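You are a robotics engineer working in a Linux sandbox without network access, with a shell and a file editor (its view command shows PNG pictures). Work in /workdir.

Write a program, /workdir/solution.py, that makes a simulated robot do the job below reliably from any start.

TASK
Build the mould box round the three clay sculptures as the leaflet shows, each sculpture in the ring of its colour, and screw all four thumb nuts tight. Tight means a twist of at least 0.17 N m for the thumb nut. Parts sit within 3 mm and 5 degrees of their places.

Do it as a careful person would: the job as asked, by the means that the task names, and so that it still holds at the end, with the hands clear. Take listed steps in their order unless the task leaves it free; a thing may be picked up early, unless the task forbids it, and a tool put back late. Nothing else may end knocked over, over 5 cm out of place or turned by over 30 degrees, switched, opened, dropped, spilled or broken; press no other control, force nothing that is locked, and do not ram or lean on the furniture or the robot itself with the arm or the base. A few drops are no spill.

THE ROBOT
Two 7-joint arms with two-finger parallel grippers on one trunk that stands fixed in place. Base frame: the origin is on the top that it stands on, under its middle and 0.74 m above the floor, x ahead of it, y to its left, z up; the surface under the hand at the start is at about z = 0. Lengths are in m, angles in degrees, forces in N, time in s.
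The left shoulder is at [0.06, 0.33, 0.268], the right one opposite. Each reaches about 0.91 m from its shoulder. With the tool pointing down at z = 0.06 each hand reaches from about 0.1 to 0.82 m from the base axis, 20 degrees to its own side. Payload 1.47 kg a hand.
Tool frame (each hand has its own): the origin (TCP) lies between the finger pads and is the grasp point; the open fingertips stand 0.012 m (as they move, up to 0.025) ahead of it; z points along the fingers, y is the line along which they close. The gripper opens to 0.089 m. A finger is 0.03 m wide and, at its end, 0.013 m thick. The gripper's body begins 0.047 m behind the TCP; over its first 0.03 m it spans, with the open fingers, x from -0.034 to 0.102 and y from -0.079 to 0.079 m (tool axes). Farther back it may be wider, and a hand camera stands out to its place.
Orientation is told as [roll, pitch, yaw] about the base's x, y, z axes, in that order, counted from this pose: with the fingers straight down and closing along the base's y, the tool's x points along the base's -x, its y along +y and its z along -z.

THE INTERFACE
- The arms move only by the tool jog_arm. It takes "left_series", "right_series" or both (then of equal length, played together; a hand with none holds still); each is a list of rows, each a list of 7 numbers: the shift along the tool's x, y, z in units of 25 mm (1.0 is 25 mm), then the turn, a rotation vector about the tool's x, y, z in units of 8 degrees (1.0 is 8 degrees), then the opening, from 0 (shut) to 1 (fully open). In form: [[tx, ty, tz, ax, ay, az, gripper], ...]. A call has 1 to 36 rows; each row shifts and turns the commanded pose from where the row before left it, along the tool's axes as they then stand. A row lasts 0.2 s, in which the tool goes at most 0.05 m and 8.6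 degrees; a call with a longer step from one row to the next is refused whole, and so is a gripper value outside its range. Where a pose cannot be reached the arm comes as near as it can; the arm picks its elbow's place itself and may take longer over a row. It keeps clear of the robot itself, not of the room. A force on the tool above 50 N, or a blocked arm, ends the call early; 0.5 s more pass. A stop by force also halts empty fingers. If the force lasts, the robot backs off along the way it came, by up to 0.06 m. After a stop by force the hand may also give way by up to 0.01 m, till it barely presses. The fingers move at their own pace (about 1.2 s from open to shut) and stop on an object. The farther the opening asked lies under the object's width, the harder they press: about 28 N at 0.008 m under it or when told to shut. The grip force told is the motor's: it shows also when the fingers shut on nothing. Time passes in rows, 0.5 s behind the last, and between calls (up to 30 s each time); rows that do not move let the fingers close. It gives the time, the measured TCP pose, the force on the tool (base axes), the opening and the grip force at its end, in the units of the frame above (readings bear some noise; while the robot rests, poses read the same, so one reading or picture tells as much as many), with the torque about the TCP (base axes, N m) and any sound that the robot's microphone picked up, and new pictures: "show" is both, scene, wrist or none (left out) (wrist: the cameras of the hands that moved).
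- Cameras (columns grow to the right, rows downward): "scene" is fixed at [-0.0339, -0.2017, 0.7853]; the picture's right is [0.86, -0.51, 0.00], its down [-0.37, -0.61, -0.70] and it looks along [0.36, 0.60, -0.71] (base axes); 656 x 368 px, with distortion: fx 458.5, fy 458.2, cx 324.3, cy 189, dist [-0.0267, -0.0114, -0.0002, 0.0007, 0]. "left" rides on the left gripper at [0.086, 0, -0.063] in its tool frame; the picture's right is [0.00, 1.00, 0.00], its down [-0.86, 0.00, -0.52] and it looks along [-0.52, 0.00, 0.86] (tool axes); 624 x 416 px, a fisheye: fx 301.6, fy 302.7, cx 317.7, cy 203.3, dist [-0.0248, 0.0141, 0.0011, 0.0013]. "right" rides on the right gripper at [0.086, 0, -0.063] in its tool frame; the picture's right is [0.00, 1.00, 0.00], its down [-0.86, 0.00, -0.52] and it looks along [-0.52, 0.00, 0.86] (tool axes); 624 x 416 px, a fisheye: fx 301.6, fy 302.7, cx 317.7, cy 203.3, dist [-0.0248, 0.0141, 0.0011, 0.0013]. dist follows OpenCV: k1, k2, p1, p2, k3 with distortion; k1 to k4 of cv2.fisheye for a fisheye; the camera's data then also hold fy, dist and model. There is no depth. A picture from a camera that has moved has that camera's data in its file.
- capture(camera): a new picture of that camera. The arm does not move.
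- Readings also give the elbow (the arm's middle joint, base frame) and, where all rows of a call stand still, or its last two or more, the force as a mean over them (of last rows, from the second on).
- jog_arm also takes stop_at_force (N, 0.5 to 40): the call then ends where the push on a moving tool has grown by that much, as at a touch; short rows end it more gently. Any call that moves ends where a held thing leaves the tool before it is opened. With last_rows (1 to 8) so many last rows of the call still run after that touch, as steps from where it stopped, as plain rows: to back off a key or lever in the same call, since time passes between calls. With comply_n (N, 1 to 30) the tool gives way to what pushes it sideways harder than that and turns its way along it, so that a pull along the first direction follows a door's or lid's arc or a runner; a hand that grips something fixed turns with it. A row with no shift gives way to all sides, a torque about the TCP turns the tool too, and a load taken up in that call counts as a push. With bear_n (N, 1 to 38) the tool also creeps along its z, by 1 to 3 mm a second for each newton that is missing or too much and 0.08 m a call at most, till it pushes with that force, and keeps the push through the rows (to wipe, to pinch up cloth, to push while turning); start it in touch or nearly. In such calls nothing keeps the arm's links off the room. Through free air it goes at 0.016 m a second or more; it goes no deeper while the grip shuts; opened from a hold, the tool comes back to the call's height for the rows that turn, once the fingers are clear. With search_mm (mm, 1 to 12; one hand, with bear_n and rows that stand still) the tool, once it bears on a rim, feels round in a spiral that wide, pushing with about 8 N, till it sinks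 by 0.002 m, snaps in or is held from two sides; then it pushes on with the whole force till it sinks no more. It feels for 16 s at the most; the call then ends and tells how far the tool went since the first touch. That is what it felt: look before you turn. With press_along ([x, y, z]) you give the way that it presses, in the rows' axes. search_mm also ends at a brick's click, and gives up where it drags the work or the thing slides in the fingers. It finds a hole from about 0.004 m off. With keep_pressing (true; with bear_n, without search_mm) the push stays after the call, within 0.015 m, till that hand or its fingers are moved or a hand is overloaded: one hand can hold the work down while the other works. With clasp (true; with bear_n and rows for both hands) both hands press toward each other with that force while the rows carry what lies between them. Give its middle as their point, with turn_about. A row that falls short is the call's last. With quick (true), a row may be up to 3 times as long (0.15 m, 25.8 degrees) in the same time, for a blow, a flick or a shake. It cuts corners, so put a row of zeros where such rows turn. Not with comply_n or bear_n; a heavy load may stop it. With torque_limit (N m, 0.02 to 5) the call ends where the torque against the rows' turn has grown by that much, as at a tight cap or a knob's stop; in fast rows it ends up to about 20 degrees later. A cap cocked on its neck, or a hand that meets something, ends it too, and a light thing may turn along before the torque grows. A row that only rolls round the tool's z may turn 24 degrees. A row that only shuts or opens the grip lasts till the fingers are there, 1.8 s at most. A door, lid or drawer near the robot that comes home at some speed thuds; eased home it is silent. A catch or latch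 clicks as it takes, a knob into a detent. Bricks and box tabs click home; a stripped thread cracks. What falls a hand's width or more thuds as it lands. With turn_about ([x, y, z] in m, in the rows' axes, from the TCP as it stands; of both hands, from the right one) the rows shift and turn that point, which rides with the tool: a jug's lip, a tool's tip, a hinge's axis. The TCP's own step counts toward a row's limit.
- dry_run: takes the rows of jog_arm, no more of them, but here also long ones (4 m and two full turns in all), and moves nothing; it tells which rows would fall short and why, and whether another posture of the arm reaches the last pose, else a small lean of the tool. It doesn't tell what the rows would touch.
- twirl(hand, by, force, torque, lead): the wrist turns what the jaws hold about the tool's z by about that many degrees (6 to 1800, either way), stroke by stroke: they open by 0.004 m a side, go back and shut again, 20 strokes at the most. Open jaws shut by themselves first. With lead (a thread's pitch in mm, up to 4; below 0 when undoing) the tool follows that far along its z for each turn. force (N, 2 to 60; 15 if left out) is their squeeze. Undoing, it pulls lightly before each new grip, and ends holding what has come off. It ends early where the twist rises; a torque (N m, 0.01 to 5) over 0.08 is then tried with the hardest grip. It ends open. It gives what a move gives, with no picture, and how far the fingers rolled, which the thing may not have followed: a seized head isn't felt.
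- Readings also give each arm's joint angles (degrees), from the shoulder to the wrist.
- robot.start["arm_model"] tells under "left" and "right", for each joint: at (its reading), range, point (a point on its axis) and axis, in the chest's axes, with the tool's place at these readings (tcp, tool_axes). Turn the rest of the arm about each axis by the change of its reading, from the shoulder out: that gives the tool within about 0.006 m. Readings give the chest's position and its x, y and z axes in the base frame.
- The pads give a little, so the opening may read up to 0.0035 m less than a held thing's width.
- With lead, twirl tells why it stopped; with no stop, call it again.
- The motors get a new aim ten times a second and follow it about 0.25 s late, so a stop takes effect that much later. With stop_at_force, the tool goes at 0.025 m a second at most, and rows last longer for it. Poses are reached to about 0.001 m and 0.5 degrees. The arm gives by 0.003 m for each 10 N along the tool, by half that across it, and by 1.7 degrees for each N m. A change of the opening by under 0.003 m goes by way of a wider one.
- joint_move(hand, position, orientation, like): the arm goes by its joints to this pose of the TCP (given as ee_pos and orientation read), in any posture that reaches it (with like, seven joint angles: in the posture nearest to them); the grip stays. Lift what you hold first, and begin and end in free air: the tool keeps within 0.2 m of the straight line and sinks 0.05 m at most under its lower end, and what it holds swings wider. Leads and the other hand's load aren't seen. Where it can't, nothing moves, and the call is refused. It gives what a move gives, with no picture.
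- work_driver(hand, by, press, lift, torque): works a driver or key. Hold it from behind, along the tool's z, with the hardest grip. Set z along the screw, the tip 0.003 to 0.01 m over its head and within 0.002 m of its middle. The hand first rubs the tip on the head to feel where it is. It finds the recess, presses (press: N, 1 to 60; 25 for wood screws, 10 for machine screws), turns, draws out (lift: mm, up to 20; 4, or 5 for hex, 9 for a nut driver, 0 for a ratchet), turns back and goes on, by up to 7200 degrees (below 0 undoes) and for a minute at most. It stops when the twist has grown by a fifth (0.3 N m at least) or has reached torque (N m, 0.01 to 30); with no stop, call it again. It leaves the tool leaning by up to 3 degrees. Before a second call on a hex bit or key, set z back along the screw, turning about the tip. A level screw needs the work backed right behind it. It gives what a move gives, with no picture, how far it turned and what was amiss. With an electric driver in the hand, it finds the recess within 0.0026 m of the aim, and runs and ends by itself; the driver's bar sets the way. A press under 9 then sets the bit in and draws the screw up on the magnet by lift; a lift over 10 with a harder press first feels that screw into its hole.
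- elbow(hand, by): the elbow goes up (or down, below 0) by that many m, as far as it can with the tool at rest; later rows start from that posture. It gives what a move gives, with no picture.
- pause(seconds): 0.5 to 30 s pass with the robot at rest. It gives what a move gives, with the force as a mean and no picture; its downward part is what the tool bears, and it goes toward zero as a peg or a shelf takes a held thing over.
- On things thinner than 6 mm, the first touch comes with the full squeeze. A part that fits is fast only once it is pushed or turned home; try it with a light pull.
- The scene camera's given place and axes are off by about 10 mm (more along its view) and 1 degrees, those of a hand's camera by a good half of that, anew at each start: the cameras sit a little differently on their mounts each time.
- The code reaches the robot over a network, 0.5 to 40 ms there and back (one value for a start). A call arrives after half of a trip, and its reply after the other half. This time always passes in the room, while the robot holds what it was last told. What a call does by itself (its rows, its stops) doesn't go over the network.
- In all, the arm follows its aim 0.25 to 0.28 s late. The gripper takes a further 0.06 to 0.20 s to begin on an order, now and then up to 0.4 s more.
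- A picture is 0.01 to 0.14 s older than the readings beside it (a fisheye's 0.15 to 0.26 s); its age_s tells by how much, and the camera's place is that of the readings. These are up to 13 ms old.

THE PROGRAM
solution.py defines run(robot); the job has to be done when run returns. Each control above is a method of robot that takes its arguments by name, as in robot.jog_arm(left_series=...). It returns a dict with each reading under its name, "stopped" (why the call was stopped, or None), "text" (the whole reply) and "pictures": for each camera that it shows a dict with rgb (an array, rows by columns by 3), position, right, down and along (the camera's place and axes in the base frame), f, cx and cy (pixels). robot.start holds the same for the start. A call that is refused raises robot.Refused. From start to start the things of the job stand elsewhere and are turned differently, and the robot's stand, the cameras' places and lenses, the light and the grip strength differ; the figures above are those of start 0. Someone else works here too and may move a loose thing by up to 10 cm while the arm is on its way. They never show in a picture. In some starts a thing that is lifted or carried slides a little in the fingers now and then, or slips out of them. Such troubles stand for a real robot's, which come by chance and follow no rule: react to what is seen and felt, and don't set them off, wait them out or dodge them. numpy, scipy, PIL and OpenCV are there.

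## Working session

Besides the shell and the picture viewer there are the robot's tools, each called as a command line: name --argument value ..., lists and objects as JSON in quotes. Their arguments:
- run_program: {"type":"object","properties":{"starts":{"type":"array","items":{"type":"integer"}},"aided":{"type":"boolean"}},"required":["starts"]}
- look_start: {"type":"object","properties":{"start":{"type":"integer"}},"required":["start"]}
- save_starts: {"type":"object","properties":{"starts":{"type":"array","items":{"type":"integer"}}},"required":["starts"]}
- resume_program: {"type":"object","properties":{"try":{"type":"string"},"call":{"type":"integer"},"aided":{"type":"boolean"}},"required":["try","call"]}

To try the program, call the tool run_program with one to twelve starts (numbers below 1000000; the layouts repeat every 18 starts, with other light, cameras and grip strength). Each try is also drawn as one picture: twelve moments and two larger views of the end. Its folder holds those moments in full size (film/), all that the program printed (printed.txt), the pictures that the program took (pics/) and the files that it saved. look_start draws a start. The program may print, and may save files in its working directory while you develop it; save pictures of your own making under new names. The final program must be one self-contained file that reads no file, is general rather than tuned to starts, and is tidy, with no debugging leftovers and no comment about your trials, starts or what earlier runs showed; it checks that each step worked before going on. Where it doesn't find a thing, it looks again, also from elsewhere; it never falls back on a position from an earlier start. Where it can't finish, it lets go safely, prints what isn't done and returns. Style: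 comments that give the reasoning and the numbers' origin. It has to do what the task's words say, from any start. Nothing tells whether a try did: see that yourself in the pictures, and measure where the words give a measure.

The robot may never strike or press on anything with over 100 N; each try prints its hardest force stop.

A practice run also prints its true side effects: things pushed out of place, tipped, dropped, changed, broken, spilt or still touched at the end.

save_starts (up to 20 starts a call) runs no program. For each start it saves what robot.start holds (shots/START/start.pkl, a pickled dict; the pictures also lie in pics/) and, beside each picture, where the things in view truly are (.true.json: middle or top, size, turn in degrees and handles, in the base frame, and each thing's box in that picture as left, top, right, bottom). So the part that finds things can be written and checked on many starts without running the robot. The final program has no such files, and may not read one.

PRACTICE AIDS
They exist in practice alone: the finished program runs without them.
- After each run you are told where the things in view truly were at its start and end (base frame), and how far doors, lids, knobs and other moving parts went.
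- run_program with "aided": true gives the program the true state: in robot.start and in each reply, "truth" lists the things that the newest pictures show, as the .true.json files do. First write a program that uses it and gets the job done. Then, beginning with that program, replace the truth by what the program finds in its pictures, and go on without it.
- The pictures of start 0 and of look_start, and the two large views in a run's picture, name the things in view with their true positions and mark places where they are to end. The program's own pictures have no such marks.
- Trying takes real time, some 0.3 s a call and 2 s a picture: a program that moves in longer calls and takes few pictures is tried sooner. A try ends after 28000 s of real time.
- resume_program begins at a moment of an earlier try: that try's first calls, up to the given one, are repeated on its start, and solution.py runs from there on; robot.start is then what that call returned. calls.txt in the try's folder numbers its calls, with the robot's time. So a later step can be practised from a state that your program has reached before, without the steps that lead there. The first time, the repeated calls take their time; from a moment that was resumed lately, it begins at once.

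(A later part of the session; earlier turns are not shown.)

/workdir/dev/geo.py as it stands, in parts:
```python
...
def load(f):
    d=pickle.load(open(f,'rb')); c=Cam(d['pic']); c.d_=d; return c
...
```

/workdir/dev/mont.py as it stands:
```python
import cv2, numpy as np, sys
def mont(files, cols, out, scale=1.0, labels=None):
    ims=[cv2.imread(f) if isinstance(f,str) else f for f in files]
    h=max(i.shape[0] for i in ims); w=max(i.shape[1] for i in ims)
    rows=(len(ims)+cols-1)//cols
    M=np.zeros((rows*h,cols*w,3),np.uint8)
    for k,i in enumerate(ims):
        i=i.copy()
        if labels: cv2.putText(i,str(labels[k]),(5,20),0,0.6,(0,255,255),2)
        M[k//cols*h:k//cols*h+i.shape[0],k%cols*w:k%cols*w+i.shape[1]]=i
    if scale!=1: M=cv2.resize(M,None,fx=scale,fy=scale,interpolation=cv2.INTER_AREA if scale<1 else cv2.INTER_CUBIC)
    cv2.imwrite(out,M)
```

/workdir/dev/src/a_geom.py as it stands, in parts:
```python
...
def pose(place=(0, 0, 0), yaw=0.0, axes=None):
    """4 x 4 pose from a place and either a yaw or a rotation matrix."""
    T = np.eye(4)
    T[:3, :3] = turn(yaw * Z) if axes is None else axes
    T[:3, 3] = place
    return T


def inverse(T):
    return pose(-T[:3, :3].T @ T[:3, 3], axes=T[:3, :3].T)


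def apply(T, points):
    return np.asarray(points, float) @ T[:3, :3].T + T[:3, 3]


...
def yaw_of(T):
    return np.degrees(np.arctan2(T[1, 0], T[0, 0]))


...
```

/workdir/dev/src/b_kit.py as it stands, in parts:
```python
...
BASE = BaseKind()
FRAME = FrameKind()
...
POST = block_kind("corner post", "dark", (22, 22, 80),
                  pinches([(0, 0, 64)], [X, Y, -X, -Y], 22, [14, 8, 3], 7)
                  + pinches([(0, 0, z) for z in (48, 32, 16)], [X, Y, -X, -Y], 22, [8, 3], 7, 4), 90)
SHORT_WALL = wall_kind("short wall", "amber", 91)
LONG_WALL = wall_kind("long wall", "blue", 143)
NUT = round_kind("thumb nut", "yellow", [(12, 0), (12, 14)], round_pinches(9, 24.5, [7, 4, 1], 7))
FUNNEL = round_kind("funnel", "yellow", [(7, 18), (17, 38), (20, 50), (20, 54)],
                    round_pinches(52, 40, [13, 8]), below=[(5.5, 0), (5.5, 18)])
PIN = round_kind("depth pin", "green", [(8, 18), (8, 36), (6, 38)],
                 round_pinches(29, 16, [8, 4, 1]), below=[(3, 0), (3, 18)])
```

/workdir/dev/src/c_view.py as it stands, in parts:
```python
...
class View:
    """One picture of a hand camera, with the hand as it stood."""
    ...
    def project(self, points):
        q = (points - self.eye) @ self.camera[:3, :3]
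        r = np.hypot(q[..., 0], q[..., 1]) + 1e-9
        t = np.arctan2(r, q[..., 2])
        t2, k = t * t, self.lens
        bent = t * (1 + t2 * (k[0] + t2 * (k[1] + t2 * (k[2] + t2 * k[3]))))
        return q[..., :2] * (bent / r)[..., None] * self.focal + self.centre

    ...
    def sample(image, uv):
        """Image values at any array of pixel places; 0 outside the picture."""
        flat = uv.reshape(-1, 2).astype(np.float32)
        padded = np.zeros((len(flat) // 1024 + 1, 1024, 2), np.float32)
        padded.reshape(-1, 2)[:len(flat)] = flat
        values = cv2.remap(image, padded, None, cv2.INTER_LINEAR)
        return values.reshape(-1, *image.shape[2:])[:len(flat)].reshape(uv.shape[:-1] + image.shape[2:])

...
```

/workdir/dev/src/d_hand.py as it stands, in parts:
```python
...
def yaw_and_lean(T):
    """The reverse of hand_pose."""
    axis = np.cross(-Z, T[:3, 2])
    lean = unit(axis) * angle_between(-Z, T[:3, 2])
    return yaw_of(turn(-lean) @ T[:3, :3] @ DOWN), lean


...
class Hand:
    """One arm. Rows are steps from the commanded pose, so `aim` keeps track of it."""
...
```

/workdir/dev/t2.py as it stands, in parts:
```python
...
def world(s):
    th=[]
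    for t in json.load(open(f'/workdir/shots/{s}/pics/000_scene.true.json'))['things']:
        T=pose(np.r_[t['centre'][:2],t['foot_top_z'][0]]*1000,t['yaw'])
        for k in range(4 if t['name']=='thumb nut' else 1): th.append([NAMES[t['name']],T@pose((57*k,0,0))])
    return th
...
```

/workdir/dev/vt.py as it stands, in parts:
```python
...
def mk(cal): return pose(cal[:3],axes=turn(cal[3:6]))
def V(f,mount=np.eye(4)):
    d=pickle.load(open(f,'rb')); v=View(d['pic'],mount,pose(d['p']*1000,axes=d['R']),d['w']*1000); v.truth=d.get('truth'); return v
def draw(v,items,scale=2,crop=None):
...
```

```bash
cd /workdir; cut -c1-220 runs/012_start4/log.txt | head -40; echo; sed -n 205,235p runs/010_start4/calls.txt; grep -n "twirl" runs/010_start*/calls.txt | head -20
```

```text
twist -184.9711541091757
  #1 454s jog_a L9 torque=0.12 p[344.6 322.5 161.2] o[ 12.2 -12.6  37.1] F[-0.1  0.3  0.2] T[-0.05  0.    0.01] w0.0 g21.1  
  #2 459s jog_a L15 p[345.4 322.6 160.9] o[ 15.2   9.5 -40.1] F[0.4 0.4 0.1] T[0.02 0.   0.  ] w0.0 g22.4  
  #3 462s jog_a L12 torque=0.12 p[344.3 323.1 161.2] o[ 11.9 -12.7  37. ] F[-0.1 -0.3 -0.5] T[-0.01 -0.01 -0.01] w0.0 g22.8  
  #4 capture left
    truth mould box base [0.315, 0.445, 0.057] -94.0 0 [0.0, 0.114]
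    truth thumb nut [0.352, 0.248, 0.015] -66.0 0 [0.008, 0.022]
  #5 467s jog_a L15 p[344.2 322.5 160.4] o[ 15.2   9.3 -39.7] F[-0.4  0.2  0.9] T[0.01 0.   0.02] w0.0 g23.2  
  #6 470s jog_a L12 torque=0.12 p[344.9 322.8 161.1] o[ 11.8 -13.   37.6] F[ 0.  -0.3 -0.9] T[ 0.01 -0.03  0.01] w0.0 g22.7  
  #7 475s jog_a L15 p[344.7 322.5 160.3] o[ 14.8   9.4 -40.3] F[-0.9 -0.3  0.4] T[-0.01  0.02  0.04] w0.0 g22.2  
  #8 478s jog_a L12 torque=0.12 p[344.3 322.  159. ] o[ 12.1 -12.9  37.1] F[-0.4  1.4 -0.6] T[ 0.04 -0.04 -0.02] w0.0 g22.7  
  #9 483s jog_a L15 p[344.3 322.4 159.5] o[ 14.9   9.5 -40.3] F[-0.6 -0.7 -0.3] T[ 0.    0.   -0.02] w0.0 g23.1  
  #10 486s jog_a L12 torque=0.12 p[344.4 322.9 159.7] o[ 12.  -13.1  36.9] F[ 0.2 -1.2  1. ] T[0.03 0.   0.03] w0.0 g23.2  
  #11 capture left
    truth mould box base [0.315, 0.445, 0.057] -94.0 0 [0.0, 0.114]
    truth thumb nut [0.352, 0.248, 0.015] -66.0 0 [0.008, 0.022]
  #12 491s jog_a L15 p[344.9 323.6 158.9] o[ 15.    9.6 -39.9] F[1.  0.1 0. ] T[-0.03  0.03  0.  ] w0.0 g22.8  
  #13 495s jog_a L12 torque=0.12 p[344.6 322.2 158.2] o[ 12.  -13.1  37.5] F[ 1.  -0.2 -0.9] T[0.03 0.02 0.  ] w0.0 g22.7  
  #14 500s jog_a L15 p[343.9 323.4 157.7] o[ 15.    9.2 -40.1] F[0.6 0.1 0.2] T[-0.02  0.01 -0.03] w0.0 g23.0  
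  #15 503s jog_a L12 torque=0.12 p[344.4 323.5 157.9] o[ 12.3 -13.   36.6] F[ 0.1 -1.  -1. ] T[ 0.03 -0.05  0.  ] w0.0 g22.7  
  #16 capture left
    truth mould box base [0.315, 0.445, 0.057] -94.0 0 [0.0, 0.114]
    truth thumb nut [0.352, 0.248, 0.015] -66.0 0 [0.008, 0.022]
  #17 508s jog_a L15 p[344.4 322.9 157.7] o[ 15.2   9.3 -39.5] F[ 0.6 -0.8 -0.2] T[-0.01 -0.01  0.03] w0.0 g22.9  
  #18 515s jog_a L35 torque=0.1 p[344.9 324.1 157.5] o[ 12.  -12.9  37.8] F[0.3 0.1 0.1] T[0.02 0.   0.01] w0.0 g22.4  
  #19 520s jog_a L15 p[344.6 323.6 156.7] o[ 15.1   9.6 -39.6] F[-0.1  0.5 -0.4] T[-0.01 -0.04  0.02] w0.0 g22.2  
  #20 528s jog_a L35 torque=0.1 p[344.4 324.  156.6] o[ 12.1 -12.9  37.6] F[ 0.3 -0.4  0.7] T[0.02 0.02 0.02] w0.0 g23.0  
  #21 533s jog_a L15 p[344.1 323.9 156.3] o[ 14.8   9.3 -39.8] F[ 0.4 -1.1  0.1] T[0.01 0.01 0.  ] w0.0 g22.5  
  #22 540s jog_a L35 torque=0.1 p[344.2 324.8 156.7] o[ 12.2 -12.9  37.5] F[ 0.   0.7 -0.2] T[ 0.02 -0.01  0.01] w0.0 g23.0  
  #23 546s jog_a L15 p[343.9 324.1 155.8] o[ 15.2   9.4 -39.7] F[-0.8  0.5 -0.6] T[ 0.   -0.02 -0.01] w0.0 g22.5  
  #24 553s jog_a L35 torque=0.1 p[344.2 324.4 156.3] o[ 12.  -12.9  37.5] F[-0.4  0.2  0.5] T[ 0.01  0.   -0.01] w0.0 g22.7  
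slow curve
  #25 558s jog_a L13 p[344.9 324.7 155.2] o[ 11.1  13.9 -59.5] F[ 0.  -0.2 -1.1] T[-0.03  0.02  0.02] w0.0 g23.2  
  #26 559s jog_a L2 p[344.6 324.8 154.9] o[ 10.2  14.3 -62.9] F[-0.6  0.2  0. ] T[-0.01  0.02 -0.01] w0.0 g22.4  
  #27 560s jog_a L2 p[344.6 324.7 154.8] o[  9.8  14.8 -65.5] F[0.4 0.9 0.5] T[-0.04  0.    0.02] w0.0 g23.0  
  #28 561s jog_a L2 p[344.4 324.8 155.3] o[  8.6  15.5 -68.8] F[ 0.2 -0.2  0.1] T[-0.02 -0.02  0.  ] w0.0 g22.4  
  #29 562s jog_a L2 p[344.5 324.7 155.3] o[  8.1  16.  -72. ] F[ 0.1  0.6 -0.3] T[ 0.02 -0.03  0.02] w0.0 g22.4  
  #30 563s jog_a L2 p[344.5 323.6 155.2] o[  7.2  16.  -74.7] F[-0.3 -0.8  0.1] T[-0.02  0.   -0.02] w0.0 g22.8  
  #31 564s jog_a L2 p[344.2 324.7 156. ] o[  6.3  16.4 -77.9] F[1.1 0.9 0.6] T[-0.01  0.   -0.05] w0.0 g22.4  
  #32 565s jog_a L2 p[344.3 324.7 156. ] o[  5.2  16.8 -81.1] F[-0.6  0.2  0.4] T[0.02 0.04 0.01] w0.0 g22.8  

205 402.9 s jog_arm
206 405.3 s jog_arm
207 406.4 s jog_arm
208 407.7 s jog_arm
209 407.7 s capture
210 411.1 s jog_arm
211 411.1 s capture
212 413.9 s jog_arm
213 414.8 s jog_arm
214 416.1 s jog_arm
215 418.3 s jog_arm
216 420.6 s jog_arm
217 420.6 s capture
218 421.9 s jog_arm
219 423.4 s jog_arm
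220 486.9 s twirl
221 548.6 s twirl
222 583.1 s twirl
223 583.8 s jog_arm
224 585.2 s jog_arm
225 585.2 s capture
226 587.6 s jog_arm
227 587.6 s capture
228 590.4 s jog_arm
229 591.7 s jog_arm
230 593.6 s jog_arm
231 597.2 s jog_arm
232 597.2 s capture
233 598.6 s jog_arm
234 599.5 s jog_arm
235 600.4 s jog_arm
runs/010_start12/calls.txt:201:201 412.5 s twirl
runs/010_start12/calls.txt:235:235 476.3 s twirl
runs/010_start14/calls.txt:224:224 489.3 s twirl
runs/010_start14/calls.txt:225:225 557.3 s twirl
runs/010_start14/calls.txt:226:226 582.2 s twirl
runs/010_start4/calls.txt:220:220 486.9 s twirl
runs/010_start4/calls.txt:221:221 548.6 s twirl
runs/010_start4/calls.txt:222:222 583.1 s twirl
runs/010_start4/calls.txt:237:237 665.5 s twirl
runs/010_start4/calls.txt:238:238 726.5 s twirl
runs/010_start4/calls.txt:239:239 764.4 s twirl
runs/010_start4/calls.txt:256:256 852.8 s twirl
runs/010_start4/calls.txt:257:257 912.5 s twirl
runs/010_start4/calls.txt:258:258 938.1 s twirl
runs/010_start4/calls.txt:273:273 1023.2 s twirl
runs/010_start4/calls.txt:274:274 1082.9 s twirl
runs/010_start4/calls.txt:275:275 1106.2 s twirl
```

```bash
cd /workdir; grep -n -i "twirl" -B12 runs/010_start4/log.txt | cut -c1-200 | head -50; head -3 runs/012_start4/calls.txt; wc -l runs/012_start4/calls.txt
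```

```text
265-CARRY thumb nut [ 297.32   -9.66   34.92 -168.34] [ 296.66    5.68  128.92 -192.68] 20
266-  #210 411s jog_a L14 p[355.3 278.1  83.4] o[   0.     0.  -177.9] F[ 0.5  0.4 -0.4] T[-0.02 -0.01  0.  ] w38.4 g0.1  
267-  #211 capture left
268-  #212 414s jog_a L6 stop_a=6 p[353.9 279.1  36.2] o[   0.     0.  -177.9] F[-0.2  0.1 -0.1] T[-0.01  0.   -0.02] w38.4 g0.1  
269-  #213 415s jog_a L2 p[353.4 280.   35. ] o[   0.     0.  -177.9] F[0.9 0.2 0.2] T[-0.01  0.01  0.  ] w38.4 g0.0  
270-  #214 416s jog_a L1 p[353.5 279.9  35.2] o[   0.     0.  -177.9] F[0.  0.1 0.4] T[-0.02  0.   -0.02] w24.8 g27.9  
271-  #215 418s jog_a L8 p[353.3 280.2  61.2] o[   0.     0.  -177.9] F[ 0.2 -0.  -0.4] T[0.   0.   0.01] w24.8 g27.7  
272-  #216 421s jog_a L9 p[356.  358.2 155.4] o[  0.   -0.1 173.3] F[ 0.2  0.2 -0.5] T[-0.01  0.03  0.02] w24.8 g28.3  
273-  #217 capture left
274-  #218 422s jog_a L4 p[355.6 359.2 144.4] o[  0.   -0.1 173.3] F[ 0.  -0.2 -0.8] T[ 0.01 -0.03  0.05] w24.8 g27.8  
275-  #219 423s jog_a L7 stop_a=6 p[355.8 358.6 133.7] o[  0.   -0.1 173.3] F[0.2 0.1 1.3] T[-0.01 -0.01  0.  ] w24.8 g27.8 STOP stopped in row 5 (left hand): force 
276-DEPTH thumb nut [ 0.22 -0.47  4.5 ] 0
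277:  #220 487s twirl hand=left by=1800 force=20 torque=0.25 lead=1.0 p[355.  358.5 130.9] o[  0.7   0.3 -17.2] F[-0.   0.1  0.1] T[-0.01 -0.02  0.01] w37.6 g0.1  {'fingers rolled': 1090.0, 'strokes':
278-    ['chest axes: [[1.0, 0.0, 0.0], [0.0, 1.0, 0.0], [0.0, 0.0, 1.0]]', 'fingers rolled: 1090.0', 'strokes: 7']
279:  #221 549s twirl hand=left by=1800 force=20 torque=0.25 lead=1.0 p[355.5 358.6 127.5] o[  0.3   0.  -17.5] F[-0. -0.  0.] T[ 0.01  0.03 -0.02] w37.6 g0.0  {'fingers rolled': 900.0, 'strokes': 6}
280-    ['chest axes: [[1.0, 0.0, 0.0], [0.0, 1.0, 0.0], [0.0, 0.0, 1.0]]', 'fingers rolled: 900.0', 'strokes: 6']
281:  #222 583s twirl hand=left by=1800 force=20 torque=0.25 lead=1.0 p[354.9 358.6 127.3] o[ -0.2  -0.8 116.8] F[ 0.  -0.1  0.2] T[0.   0.01 0.01] w37.9 g0.0 STOP the twist at the wrist rose to the t
--
288-  #226 588s jog_a L9 p[353.6 224.3  88.7] o[  0.1  -0.1 151.7] F[ 0.4 -0.1 -0.4] T[ 0.   -0.03  0.02] w37.9 g0.1  
289-  #227 capture left
290-  #228 590s jog_a L6 stop_a=6 p[355.2 222.6  36. ] o[  0.1   0.  151.7] F[-1.  -0.1 -0.1] T[-0.04  0.   -0.01] w37.9 g0.0  
291-  #229 592s jog_a L1 p[355.1 222.7  35.9] o[  0.1   0.  152.2] F[ 0.  -0.1 -0. ] T[0.   0.02 0.  ] w24.8 g28.3  
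292-  #230 594s jog_a L7 p[354.6 222.9  60.5] o[  0.1   0.  152.2] F[-0.2 -0.1 -0.1] T[-0.01 -0.04 -0.02] w24.8 g28.1  
293-  #231 597s jog_a L15 p[376.3 514.  155.3] o[   0.3   -0.1 -156.9] F[-0.2  0.1 -0.9] T[ 0.   -0.03  0.02] w24.8 g28.6  
294-  #232 capture left
295-  #233 599s jog_a L4 p[375. 513. 145.] o[   0.3   -0.1 -156.9] F[-0.1  0.3  0.1] T[0.02 0.   0.02] w24.8 g28.0  
296-  #234 600s jog_a L2 p[374.8 514.4 145.1] o[   0.3   -0.1 -156.9] F[-0.1 -0.3 -0.7] T[0.   0.   0.03] w24.8 g27.6  
297-  #235 600s jog_a L2 p[374.2 513.1 145. ] o[   0.3   -0.1 -156.9] F[-0.2  1.  -0.3] T[ 0.   -0.01  0.01] w24.8 g27.3  
298-  #236 602s jog_a L7 stop_a=6 p[375.8 513.4 134.6] o[   0.2    0.5 -156.9] F[3.3 1.8 0.4] T[0.04 0.   0.02] w24.8 g28.1 STOP stopped in row 5 (left hand): force 
299-DEPTH thumb nut [1.35 0.44 4.7 ] 0
300:  #237 666s twirl hand=left by=1800 force=20 torque=0.25 lead=1.0 p[374.9 512.8 132. ] o[ 0.3 -0.1 12.5] F[0.1 0.1 0. ] T[ 0.01 -0.03  0.02] w37.2 g0.0  {'fingers rolled': 1090.0, 'strokes': 7}
301-    ['chest axes: [[1.0, 0.0, 0.0], [0.0, 1.0, 0.0], [0.0, 0.0, 1.0]]', 'fingers rolled: 1090.0', 'strokes: 7']
302:  #238 726s twirl hand=left by=1800 force=20 torque=0.25 lead=1.0 p[374.9 512.9 129.6] o[ 0.  -0.5 11.8] F[-0.2  0.  -0. ] T[-0.01  0.   -0.01] w35.8 g0.0  {'fingers rolled': 900.0, 'strokes': 6}
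303-    ['chest axes: [[1.0, 0.0, 0.0], [0.0, 1.0, 0.0], [0.0, 0.0, 1.0]]', 'fingers rolled: 900.0', 'strokes: 6']
304:  #239 764s twirl hand=left by=1800 force=20 torque=0.25 lead=1.0 p[375.2 512.9 128.6] o[-0.1 -0.3 97.4] F[ 0.1  0.1 -0.1] T[ 0.03 -0.01  0.01] w36.7 g0.0 STOP it turns too hard, or the strokes sl
--
313-  #245 773s jog_a L6 stop_a=6 p[355.3 165.3  32.8] o[  0.   -0.2 151.7] F[ 0.2 -0.3 -0.4] T[-0.01  0.01  0.02] w37.5 g0.1  
314-  #246 774s jog_a L2 p[357.5 166.2  35.3] o[  0.   -0.1 151.7] F[ 0.1 -0.2  0.4] T[0.   0.02 0.  ] w37.5 g0.1  
315-  #247 775s jog_a L2 p[357.4 166.2  35.1] o[  0.   -0.1 151.7] F[0.4 0.5 0.4] T[0.   0.03 0.01] w37.5 g0.1  
316-  #248 776s jog_a L1 p[357.4 166.1  35.1] o[  0.   -0.1 151.7] F[-0.1 -0.3  0.1] T[-0.01  0.    0.02] w24.7 g28.3  
317-  #249 778s jog_a L7 p[356.2 165.4  58.7] o[  0.   -0.1 151.7] F[ 0.4 -0.2 -0.5] T[ 0.   -0.01  0.04] w24.7 g27.8  
318-  #250 782s jog_a L17 p[269.7 526.6 154.3] o[   0.     0.1 -127.5] F[ 0.1  0.1 -0.7] T[-0.01 -0.04  0.02] w24.7 g27.8  
319-  #251 capture left
320-  #252 783s jog_a L4 p[270.6 526.1 143.1] o[   0.     0.1 -127.5] F[ 0.4  0.2 -0.6] T[0.03 0.01 0.  ] w24.7 g27.7  
321-  #253 784s jog_a L7 stop_a=6 p[270.4 526.4 140.9] o[   0.     0.1 -127.5] F[-0.5 -0.2  0.3] T[ 0.02 -0.01  0.03] w24.7 g27.9 STOP stopped in row 3 (left hand): force 
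322-  #254 788s jog_a L3 bear_n=8 search=4 p[272.3 527.4 132.5] o[   0.     0.3 -127.4] F[-0.4 -0.4  5.8] T[0.02 0.03 0.03] w24.3 g28.3 STOP stopped in row 3 (left hand): it sank and bears again, or i
323-  #255 790s jog_a L4 stop_a=6 p[272.4 527.5 132.3] o[   0.     0.3 -127.4] F[1.1 0.8 0.8] T[0.06 0.01 0.03] w24.0 g27.7 STOP stopped in row 2 (left hand): force 
324-DEPTH thumb nut [1.47 1.32 3.2 ] 1
325:  #256 853s twirl hand=left by=1800 force=20 torque=0.25 lead=1.0 p[271.1 526.3 129.7] o[-0.6 -0.2 22.5] F[-0.  -0.1 -0.2] T[0.02 0.03 0.  ] w35.5 g0.0  {'fingers rolled': 1110.0, 'strokes': 7}
326-    ['chest axes: [[1.0, 0.0, 0.0], [0.0, 1.0, 0.0], [0.0, 0.0, 1.0]]', 'fingers rolled: 1110.0', 'strokes: 7']
1 4.1 s jog_arm
2 9.2 s jog_arm
3 9.2 s capture
295 runs/012_start4/calls.txt
```

```bash
cd /workdir/dev; ls ../runs/008_start1/*.pkl ../runs/009_start1/*.pkl ../runs/011_start12/*.pkl ../runs/010_start4/*.pkl| xargs -n1 basename | tr '\n' ' '; python3 -c "
from mont import mont
mont(['../shots/0/pics/000_scene.png','../shots/13/pics/000_scene.png','../shots/0/pics/000_left.png','../shots/0/pics/000_right.png'],2,'../v/a.png')"
```

```text
frA.pkl frB.pkl frC.pkl funA.pkl funB.pkl gx1.pkl gx2.pkl gy0.pkl gy1.pkl gy2.pkl gy3.pkl nutA.pkl pegA.pkl pegB.pkl postA.pkl postB.pkl rodA.pkl rodB.pkl scA.pkl side0.pkl wA.pkl wB.pkl wC.pkl done0.pkl done1.pkl done2.pkl done3.pkl post0.pkl post1.pkl post2.pkl post3.pkl clamp frame200.pkl clamp framedone208.pkl clamp framepre.pkl clay acorn14.pkl clay acornpre.pkl clay cottage50.pkl clay cottagepre.pkl clay pumpkin27.pkl clay pumpkindone35.pkl clay pumpkinpre.pkl corner post112.pkl corner post61.pkl corner post77.pkl corner post97.pkl corner postdone103.pkl corner postdone69.pkl corner postdone87.pkl corner postpre.pkl depth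 pin301.pkl depth pindone307.pkl depth pinpre.pkl long wall156.pkl long wall183.pkl long walldone173.pkl long walldone192.pkl long wallpre.pkl over.pkl pouring funnel285.pkl pouring funneldone292.pkl pouring funnelpre.pkl short wall124.pkl short wall139.pkl short walldone129.pkl short walldone147.pkl short wallpre.pkl thumb nut216.pkl thumb nut231.pkl thumb nut250.pkl thumb nut268.pkl thumb nutdone224.pkl thumb nutdone241.pkl thumb nutdone260.pkl thumb nutdone277.pkl thumb nutpre.pkl acorndone.pkl acornheld.pkl acornpre.pkl acornside.pkl acornunder.pkl corner postdone.pkl corner postheld.pkl corner postpre.pkl corner postside.pkl corner postunder.pkl cottagedone.pkl cottageheld.pkl cottagepre.pkl cottageside.pkl cottageunder.pkl depth pindone.pkl depth pinheld.pkl depth pinpre.pkl depth pinside.pkl depth pinunder.pkl funneldone.pkl funnelheld.pkl funnelpre.pkl funnelside.pkl funnelunder.pkl pumpkindone.pkl pumpkinheld.pkl pumpkinpre.pkl pumpkinside.pkl pumpkinunder.pkl short walldone.pkl short wallheld.pkl short wallpre.pkl short wallside.pkl short wallunder.pkl thumb nutdone.pkl thumb nutheld.pkl thumb nutpre.pkl thumb nutside.pkl thumb nutunder.pkl 
```

View /workdir/v/a.png

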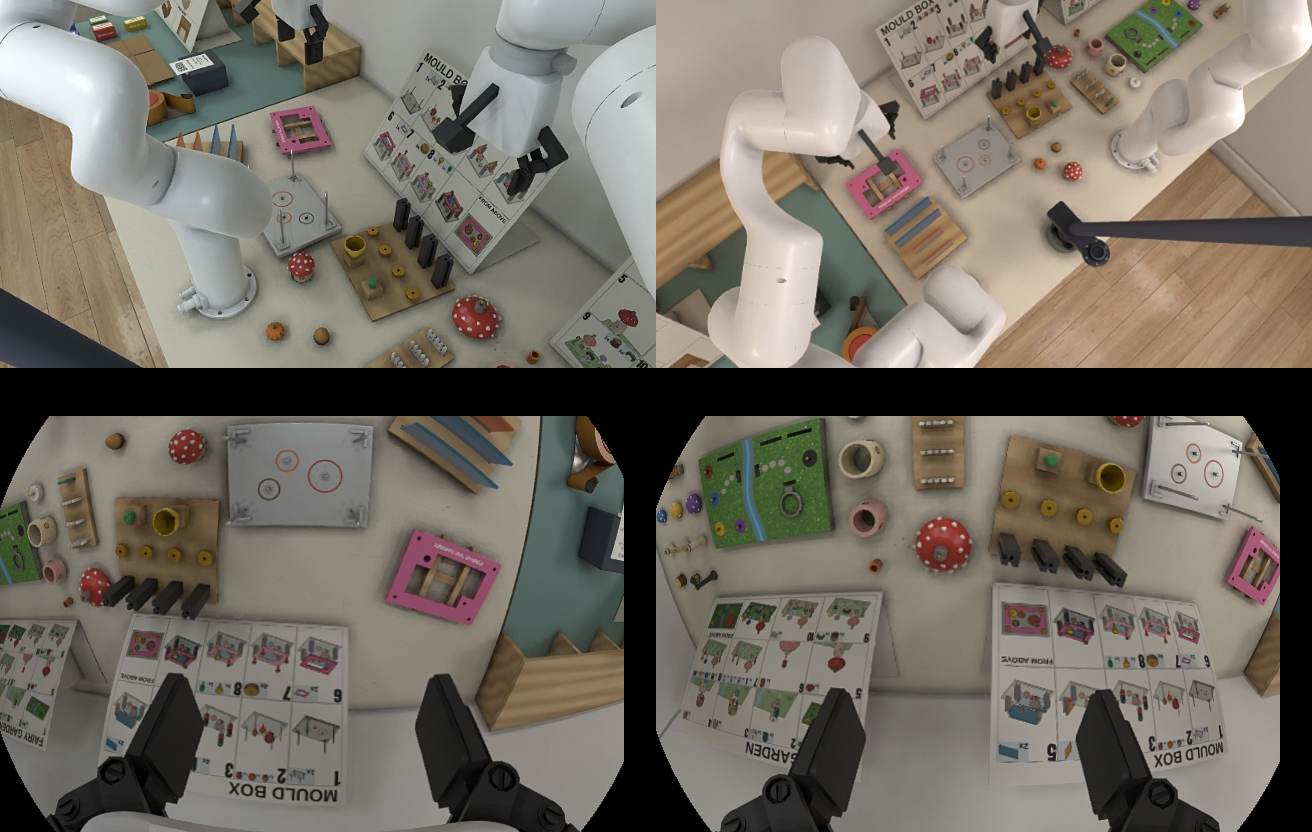

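```bash
cd /workdir/dev; python3 -c "
from vt import *
d='../runs/010_start4/'
fs=['corner postpre','corner post61','corner postdone69','short wallpre','short wall139','long wall183','clamp framepre','clamp frame200','thumb nut231']
mont([draw(V(d+f+'.pkl'),[],1) for f in fs],3,'../v/a.png',labels=fs)"
```

```text
(no output)
```

View /workdir/v/a.png

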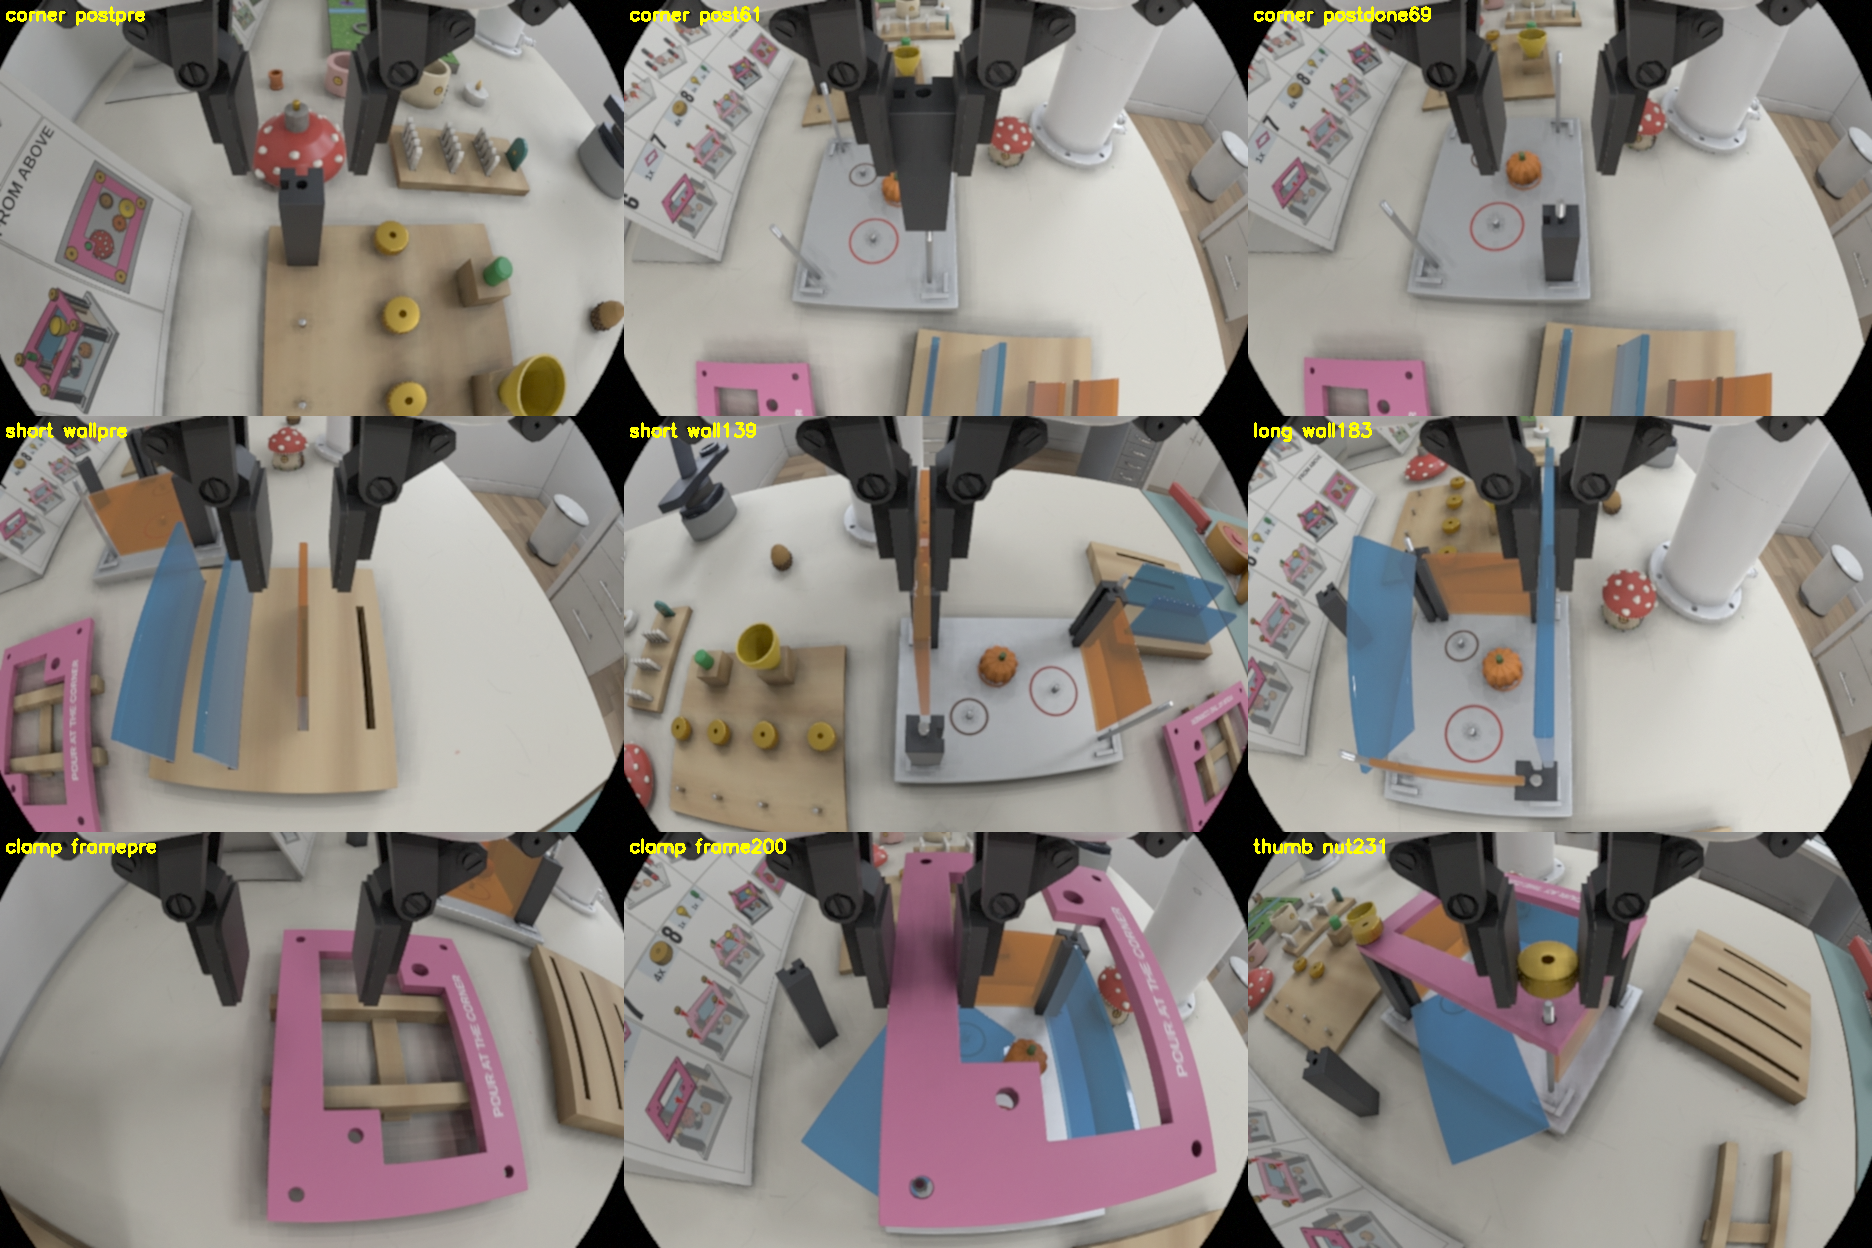

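```bash
cd /workdir; grep -n "left the tool" -B4 -A3 runs/010_start*/log.txt | cut -c1-260; grep -rn "left the tool" -B3 -A2 runs/009_start1/*.txt | cut -c1-260 | head -20; cd dev; python3 -c "
from t2 import *
for s in range(18):
    th=world(s); P=[T for k,T in th if k is POST]; O=inverse(P[0]); 
    f=lambda K,O:[tuple(np.round((O@T)[:2,3]).astype(int).tolist())+(int(round(yaw_of(O@T))),) for k,T in th if k is K]
    W=inverse([T for k,T in th if k is SHORT_WALL][0])
    if s%3==1: print(s,f(POST,O)[1:],f(NUT,O)[:1],f(FUNNEL,O),f(PIN,O),'|',f(SHORT_WALL,W)[1:],f(LONG_WALL,W))
    print(s, [int(yaw_of(T)) for k,T in th if k in (BASE,FRAME)], int(yaw_of(P[0])), int(-yaw_of(W)),end=' ; ')
"
```

```text
runs/010_start12/log.txt-129-  #104 203s jog_a L25 p[429.3 153.5 178.1] o[  0.8  -0.5 131. ] F[ 0.   0.2 -0.2] T[-0.01  0.    0.03] w36.4 g0.1  {'left hand out of reach, approached as far as the arm can': 'row 6 (row 6: the arm would meet the other arm; short 
runs/010_start12/log.txt-130-  #105 capture left
runs/010_start12/log.txt-131-  #106 206s jog_a L6 stop_a=6 p[428.7 153.2 127.3] o[  0.8  -0.5 130.9] F[ 0.   0.2 -0.3] T[0.   0.01 0.01] w36.4 g0.1  
runs/010_start12/log.txt-132-  #107 207s jog_a L3 p[410.5 178.6 103. ] o[  0.3   0.4 131. ] F[ 1.3  1.  19.2] T[-0.08 -0.12  0.  ] w44.4 g17.1  
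runs/010_start12/log.txt:133:  #108 208s jog_a L3 p[362.4 211.1  79.4] o[  0.6  -0.6 131. ] F[-2.   2.6  1.7] T[0.02 0.01 0.01] w34.6 g0.1 STOP stopped in row 3 (left hand): the held thing left the tool 
runs/010_start12/log.txt-134-  #109 209s jog_a L4 p[415.4 133.4  82.5] o[  0.6  -0.6 131. ] F[-0.9 -0.9 -1.2] T[ 0.01  0.02 -0.02] w35.8 g0.1  
runs/010_start12/log.txt-135-  #110 211s jog_a L1 p[415.4 133.6  82.5] o[  0.6  -0.6 131. ] F[0.2 0.1 0. ] T[0.01 0.01 0.01] w0.0 g22.1  
runs/010_start12/log.txt-136-  #111 215s jog_a L19 p[427.5 112.9 109.4] o[  0.   -0.2 -90.2] F[-0.9  0.2  0.2] T[-0.02  0.    0.04] w0.0 g22.8  
--
runs/010_start12/log.txt-273-  #212 426s jog_a L3 p[367.3 163.8  54.3] o[ -0.1   0.  150. ] F[-0.8  1.5  6.1] T[ 0.17 -0.01  0.03] w37.9 g1.0  {'hardest press of base, trunk or arm so far': '59 N', 'stops so far': 2}
runs/010_start12/log.txt-274-  #213 427s jog_a L2 p[368.8 160.4  46. ] o[  0.7   0.5 149.8] F[-1.1  2.5 19.7] T[-0.15  0.24 -0.09] w41.2 g3.8  {'hardest press of base, trunk or arm so far': '59 N', 'stops so far': 2}
runs/010_start12/log.txt-275-  #214 428s jog_a L2 p[368.  160.   45.2] o[  1.5   1.1 149.6] F[-2.6  1.9 36.3] T[-0.53  0.4  -0.12] w42.9 g8.9  {'hardest press of base, trunk or arm so far': '59 N', 'stops so far': 2}
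runs/010_start12/log.txt-276-  #215 430s jog_a L1 p[368.3 156.   46.2] o[  0.4   1.6 149.7] F[-5.4 -4.3 38. ] T[-0.19  0.12  0.03] w0.0 g22.2  {'hardest press of base, trunk or arm so far': '59 N', 'stops so far': 2}
runs/010_start12/log.txt:277:  #216 432s jog_a L26 p[360.7 166.6  50.4] o[  0.1  -0.1 150.1] F[0.6 0.4 0.9] T[-0.01 -0.01  0.02] w0.0 g21.7 STOP stopped in row 7 (left hand): the held thing left the tool {'hardest press of base, trunk or arm so far': '59 N', '
runs/010_start12/log.txt-278-  #217 capture left
runs/010_start12/log.txt-279-LOST thumb nut
runs/010_start12/log.txt-280-    truth thumb nut [0.342, 0.394, 0.103] 169.0 89 [0.087, 0.12]
--
runs/010_start4/log.txt-133-  #108 212s jog_a L2 p[421.1 120.7  85. ] o[ -0.1   0.  -88.2] F[-0.2  0.   0. ] T[ 0.03 -0.02  0.  ] w36.7 g0.1  
runs/010_start4/log.txt-134-  #109 213s jog_a L2 p[422.3 121.2  84. ] o[ -0.1   0.  -88.2] F[-0.1  0.3  0.4] T[0.   0.01 0.03] w36.7 g0.0  
runs/010_start4/log.txt-135-  #110 214s jog_a L1 p[422.2 121.2  83.9] o[ -0.1   0.  -88.2] F[0.  0.1 0.2] T[ 0.01 -0.01  0.02] w22.2 g27.5  
runs/010_start4/log.txt-136-  #111 217s jog_a L8 p[421.  120.1 111.6] o[ -0.1   0.  -88.2] F[-0.1 -0.2 -0.6] T[-0.01  0.    0.02] w22.2 g27.6  
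runs/010_start4/log.txt:137:  #112 220s jog_a L19 p[393.7 493.  223.7] o[  -0.1    0.1 -175.5] F[ 0.4 -2.   0.4] T[0.07 0.02 0.01] w0.2 g21.6 STOP stopped in row 16 (left hand): the held thing left the tool {'heard': 'thud'}
runs/010_start4/log.txt-138-  #113 capture left
runs/010_start4/log.txt-139-LOST corner post
runs/010_start4/log.txt-140-    truth corner post [0.27, 0.528, 0.054] -93.0 0 [0.014, 0.094]
runs/009_start1/log.txt-57-  #42 75s jog_a {'left_series': 2} p[409.5 171.5  84.6] o[-0.2 -0.2 90.1] F[ 0.2  1.  -0.7] T[-0.04  0.02  0.04] w36.3 g0.1  {"left joints allow a turn about the tool's z of": [110.0, -240.0]}
runs/009_start1/log.txt-58-  #43 76s jog_a {'left_series': 1} p[409.2 171.6  84.3] o[ 0.  -0.2 90.1] F[-0.4 -0.1 -0.3] T[0.02 0.05 0.04] w22.0 g27.7  {"left joints allow a turn about the tool's z of": [110.0, -240.0]}
runs/009_start1/log.txt-59-  #44 78s jog_a {'left_series': 7} p[409.8 171.1 104.7] o[-0.2 -0.2 90.1] F[-0.4  0.3 -0.3] T[-0.03  0.    0.02] w22.0 g28.1  {"left joints allow a turn about the tool's z of": [110.0, -240.0]}
runs/009_start1/log.txt:60:  #45 80s jog_a {'left_series': 28} p[411.  192.7 214. ] o[ -0.2   0.1 108.4] F[-0.2 -0.3  0.4] T[ 0.02  0.02 -0.02] w0.0 g20.4 STOP stopped in row 7 (left hand): the held thing left the tool; the commanded pose is now the measured o
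runs/009_start1/log.txt-61-  #46 capture left
runs/009_start1/log.txt-62-  #47 84s jog_a {'left_series': 20} p[384.3 347.8 194.9] o[   0.    -0.4 -100.2] F[0.4 0.3 0.1] T[ 0.02 -0.05  0.03] w0.0 g20.9  {"left joints allow a turn about the tool's z of": [310.0, -150.0]}
0 [-92, -106] -99 -119 ; 1 [(52, 0, 0), (104, 0, 0), (156, 0, 0)] [(-6, -63, 0)] [(43, -130, 0)] [(123, -130, 0)] | [(1, 43, 0)] [(0, 84, 0), (0, 126, 0)]
1 [-100, -78] -90 -100 ; 2 [-97, -104] -84 -88 ; 3 [-87, -84] -90 -69 ; 4 [(52, 0, 0), (104, 0, 0), (156, 1, 0)] [(-5, -63, 0)] [(44, -130, 0)] [(124, -129, 0)] | [(1, 42, 0)] [(1, 83, 0), (0, 126, 0)]
4 [-93, -83] -88 -100 ; 5 [-105, -57] -86 -73 ; 6 [-95, -111] -90 -111 ; 7 [(52, 1, 0), (104, 1, 0), (156, 1, 0)] [(-5, -63, 0)] [(45, -129, 0)] [(125, -129, 0)] | [(-1, 42, 0)] [(0, 84, 0), (0, 127, 0)]
7 [-96, -59] -90 -84 ; 8 [-98, -110] -90 -103 ; 9 [-91, -96] -87 -72 ; 10 [(52, 0, 0), (104, 0, 0), (156, 0, 0)] [(-6, -63, 0)] [(43, -130, 0)] [(123, -130, 0)] | [(0, 41, 0)] [(-1, 84, 0), (0, 126, 0)]
10 [-84, -76] -90 -110 ; 11 [-95, -88] -91 -59 ; 12 [-97, -82] -90 -66 ; 13 [(52, -1, 0), (104, -1, 0), (156, -1, 0)] [(-6, -63, 0)] [(42, -131, 0)] [(123, -131, 0)] | [(1, 42, 0)] [(0, 84, 0), (1, 126, 0)]
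13 [-94, -92] -97 -89 ; 14 [-98, -94] -89 -95 ; 15 [-76, -91] -85 -98 ; 16 [(52, 0, 0), (104, 0, 0), (156, 1, 0)] [(-6, -63, 0)] [(44, -130, 0)] [(124, -129, 0)] | [(-1, 41, 0)] [(-1, 84, 0), (-1, 126, 0)]
16 [-85, -119] -88 -123 ; 17 [-80, -72] -92 -117 ; 
```

```bash
cd /workdir/dev; cat > /tmp/m.py <<'E'
from vt import *
M=mk(pickle.load(open('cal2.pkl','rb'))[0]); d='../runs/008_start1/'
for n in ['nutA','funA','funB','postA','postB','wA','wB','wC','frA','frB','scA','pegA']:
    v=V(d+n+'.pkl',M); print(n,v.eye,yaw_and_lean(v.tool)[0].round())
for t in v.truth: print(t['name'],t['centre'],t['yaw'])
def ortho(v,z,c,h=150,s=2.2,yaw=0):
    g=np.stack(np.meshgrid(np.arange(-h,h,1/s),np.arange(h,-h,-1/s),[0.0]),-1)[:,:,0]
    im=v.sample(v.rgb,v.project(apply(pose((*c,z),yaw),g)))
    im=np.ascontiguousarray(np.clip(255*(im[...,::-1]/255)**.7,0,255).astype(np.uint8))
    for k in range(-h,h,50):
        p=int((k+h)*s); cv2.line(im,(p,0),(p,999),(255,255,0),1); cv2.line(im,(0,p),(999,p),(255,255,0),1)
    return im
th={t['name']:t for t in json.load(open('/workdir/shots/1/pics/000_scene.true.json'))['things'][::-1]}
P=pose(np.r_[th['corner post']['centre'][:2],0]*1000,th['corner post']['yaw']); W=pose(np.r_[th['short wall']['centre'][:2],0]*1000,th['short wall']['yaw']); F=pose(np.r_[th['clamp frame']['centre'][:2],0]*1000,th['clamp frame']['yaw'])
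ims=[ortho(V(d+'nutA.pkl',M),8,apply(P,(78,-65,0))[:2],yaw=yaw_of(P)),ortho(V(d+'wA.pkl',M),17,apply(W,(0,63,0))[:2],yaw=yaw_of(W)),ortho(V(d+'frA.pkl',M),22,F[:2,3],yaw=yaw_of(F))]
mont(ims,3,'../v/a.png')
E
cp /tmp/m.py t3.py; python3 t3.py; cat meas.py
```

```text
nutA [342.02 314.51 209.28] -90.0
funA [275.12 315.81 171.7 ] -90.0
funB [320.59 228.46 225.38] -150.0
postA [403.55 307.27 207.31] -90.0
postB [357.68 316.45 201.94] -45.0
wA [260.24 759.13 236.34] -100.0
wB [141.65 706.52 239.46] -10.0
wC [184.63 778.56 239.47] -55.0
frA [450.64 703.59 217.83] -90.0
frB [355.03 666.11 193.84] -0.0
scA [339.36 262.35 212.19] -160.0
pegA [362.59 562.59 167.27] -100.0
mould box base [0.346, 0.433, 0.057] -100.0
clay cottage [0.192, 0.29, 0.028] -89.0
clay pumpkin [0.108, 0.209, 0.017] -60.0
clay acorn [0.198, 0.166, 0.019] -79.0
corner post [0.409, 0.275, 0.048] -90.0
corner post [0.409, 0.223, 0.048] -90.0
corner post [0.409, 0.171, 0.048] -90.0
corner post [0.409, 0.119, 0.048] -90.0
short wall [0.17, 0.707, 0.045] -100.0
short wall [0.212, 0.699, 0.045] -100.0
long wall [0.253, 0.692, 0.045] -100.0
long wall [0.294, 0.685, 0.045] -100.0
clamp frame [0.456, 0.67, 0.018] -78.0
pouring funnel [0.279, 0.232, 0.039] -90.0
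depth pin [0.279, 0.152, 0.031] -90.0
thumb nut [0.346, 0.281, 0.015] -90.0
from mont import *
from geo import *
from ba1 import setcal,Rz
def grid(c,o,u,v,w,h,res,step,gain=1.0,lab=None):
    im=c.plane(o,u,v,w,h,res)[...,::-1]; im=np.clip(255*(im/255.*gain)**0.8,0,255).astype(np.uint8).copy()
    H,W=im.shape[:2]; ov=im.copy()
    for k in range(-30,31):
        x=int(round((W-1)/2+k*step/res)); y=int(round((H-1)/2+k*step/res))
        cv2.line(ov,(x,0),(x,H),(255,255,0) if k else (0,0,255),1); cv2.line(ov,(0,y),(W,y),(255,255,0) if k else (0,0,255),1)
    im=cv2.addWeighted(im,0.72,ov,0.28,0)
    if lab: cv2.putText(im,lab,(4,16),0,0.5,(0,255,255),1)
    return im
```

View /workdir/v/a.png

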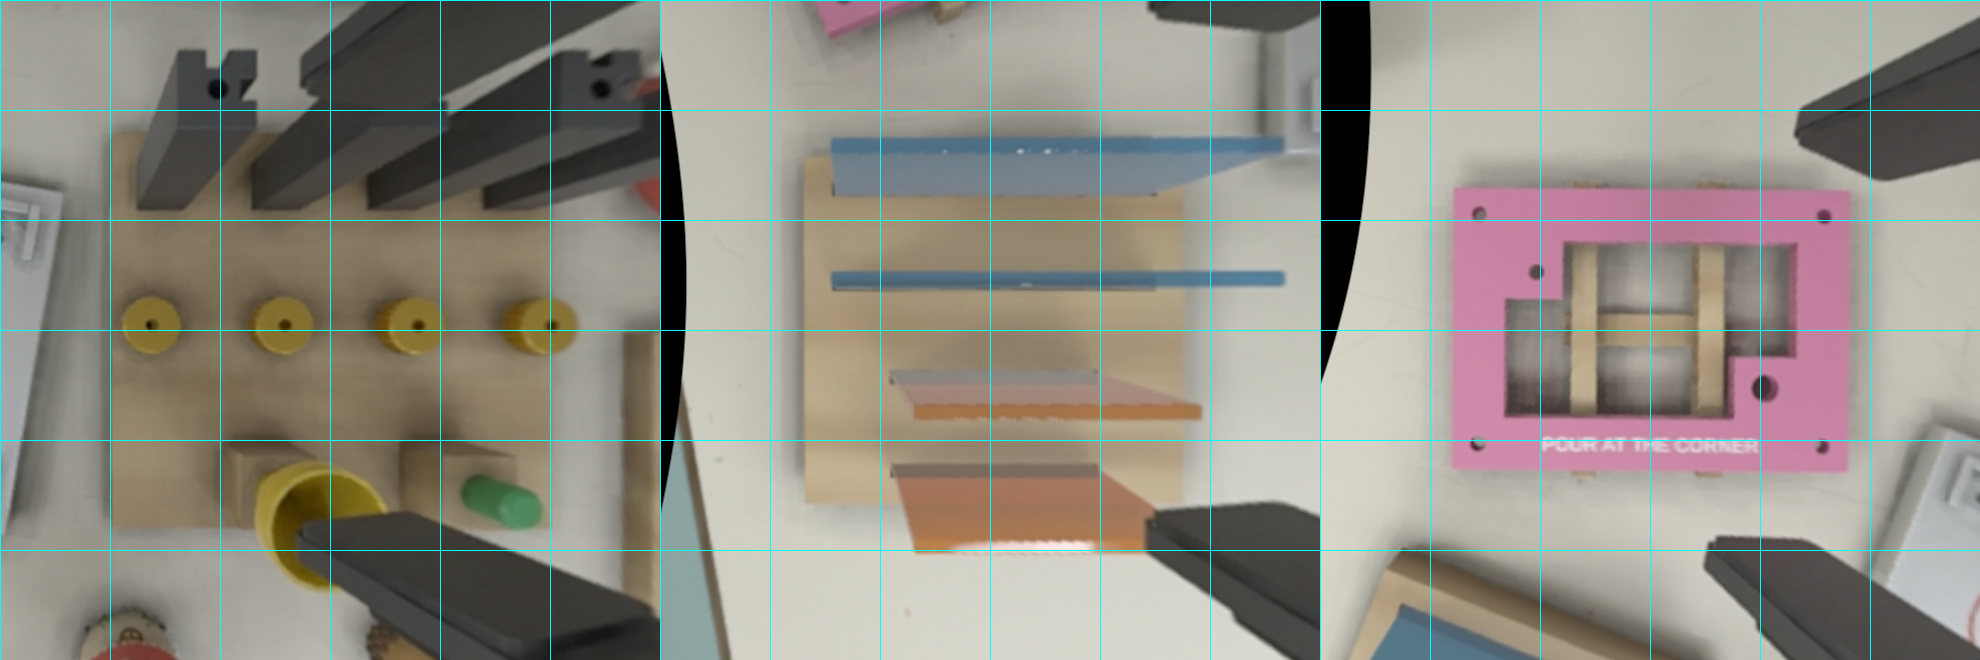

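```bash
cd /workdir/dev; cat > t3.py <<'E'
from t2 import *
def SV(s,side):
    rd=pickle.load(open(f'/workdir/shots/{s}/start.pkl','rb')); H=Hand(None,side,rd); return View(rd['pictures'][side],np.eye(4),H.pose,H.opening)
if __name__=='__main__':
  ims=[]
  for s in range(18):
    v=SV(s,'left'); sc=.42
    g=np.stack(np.meshgrid(np.arange(850,-400,-1/sc),np.arange(800,-50,-1/sc),[0.0]),-1)[:,:,0][...,[1,0,2]]
    im=np.ascontiguousarray(np.clip(255*(v.sample(v.rgb,v.project(g))[...,::-1]/255)**.7,0,255).astype(np.uint8))
    th=world(s); P=[T for k,T in th if k is POST]; x0=max(T[0,3] for T in P)+45; y0=np.mean([T[1,3] for T in P])
    f=lambda x,y:(int((850-y)*sc),int((800-x)*sc))
    cv2.line(im,f(x0,y0-150),f(x0,y0+430),(0,0,255),1)
    ims.append(im)
  mont(ims[::2]+ims[13:14]+ims[5:6]+ims[15:16],4,'../v/a.png',labels=list(range(0,18,2))+[13,5,15])
E
python3 t3.py
```

```text
(no output)
```

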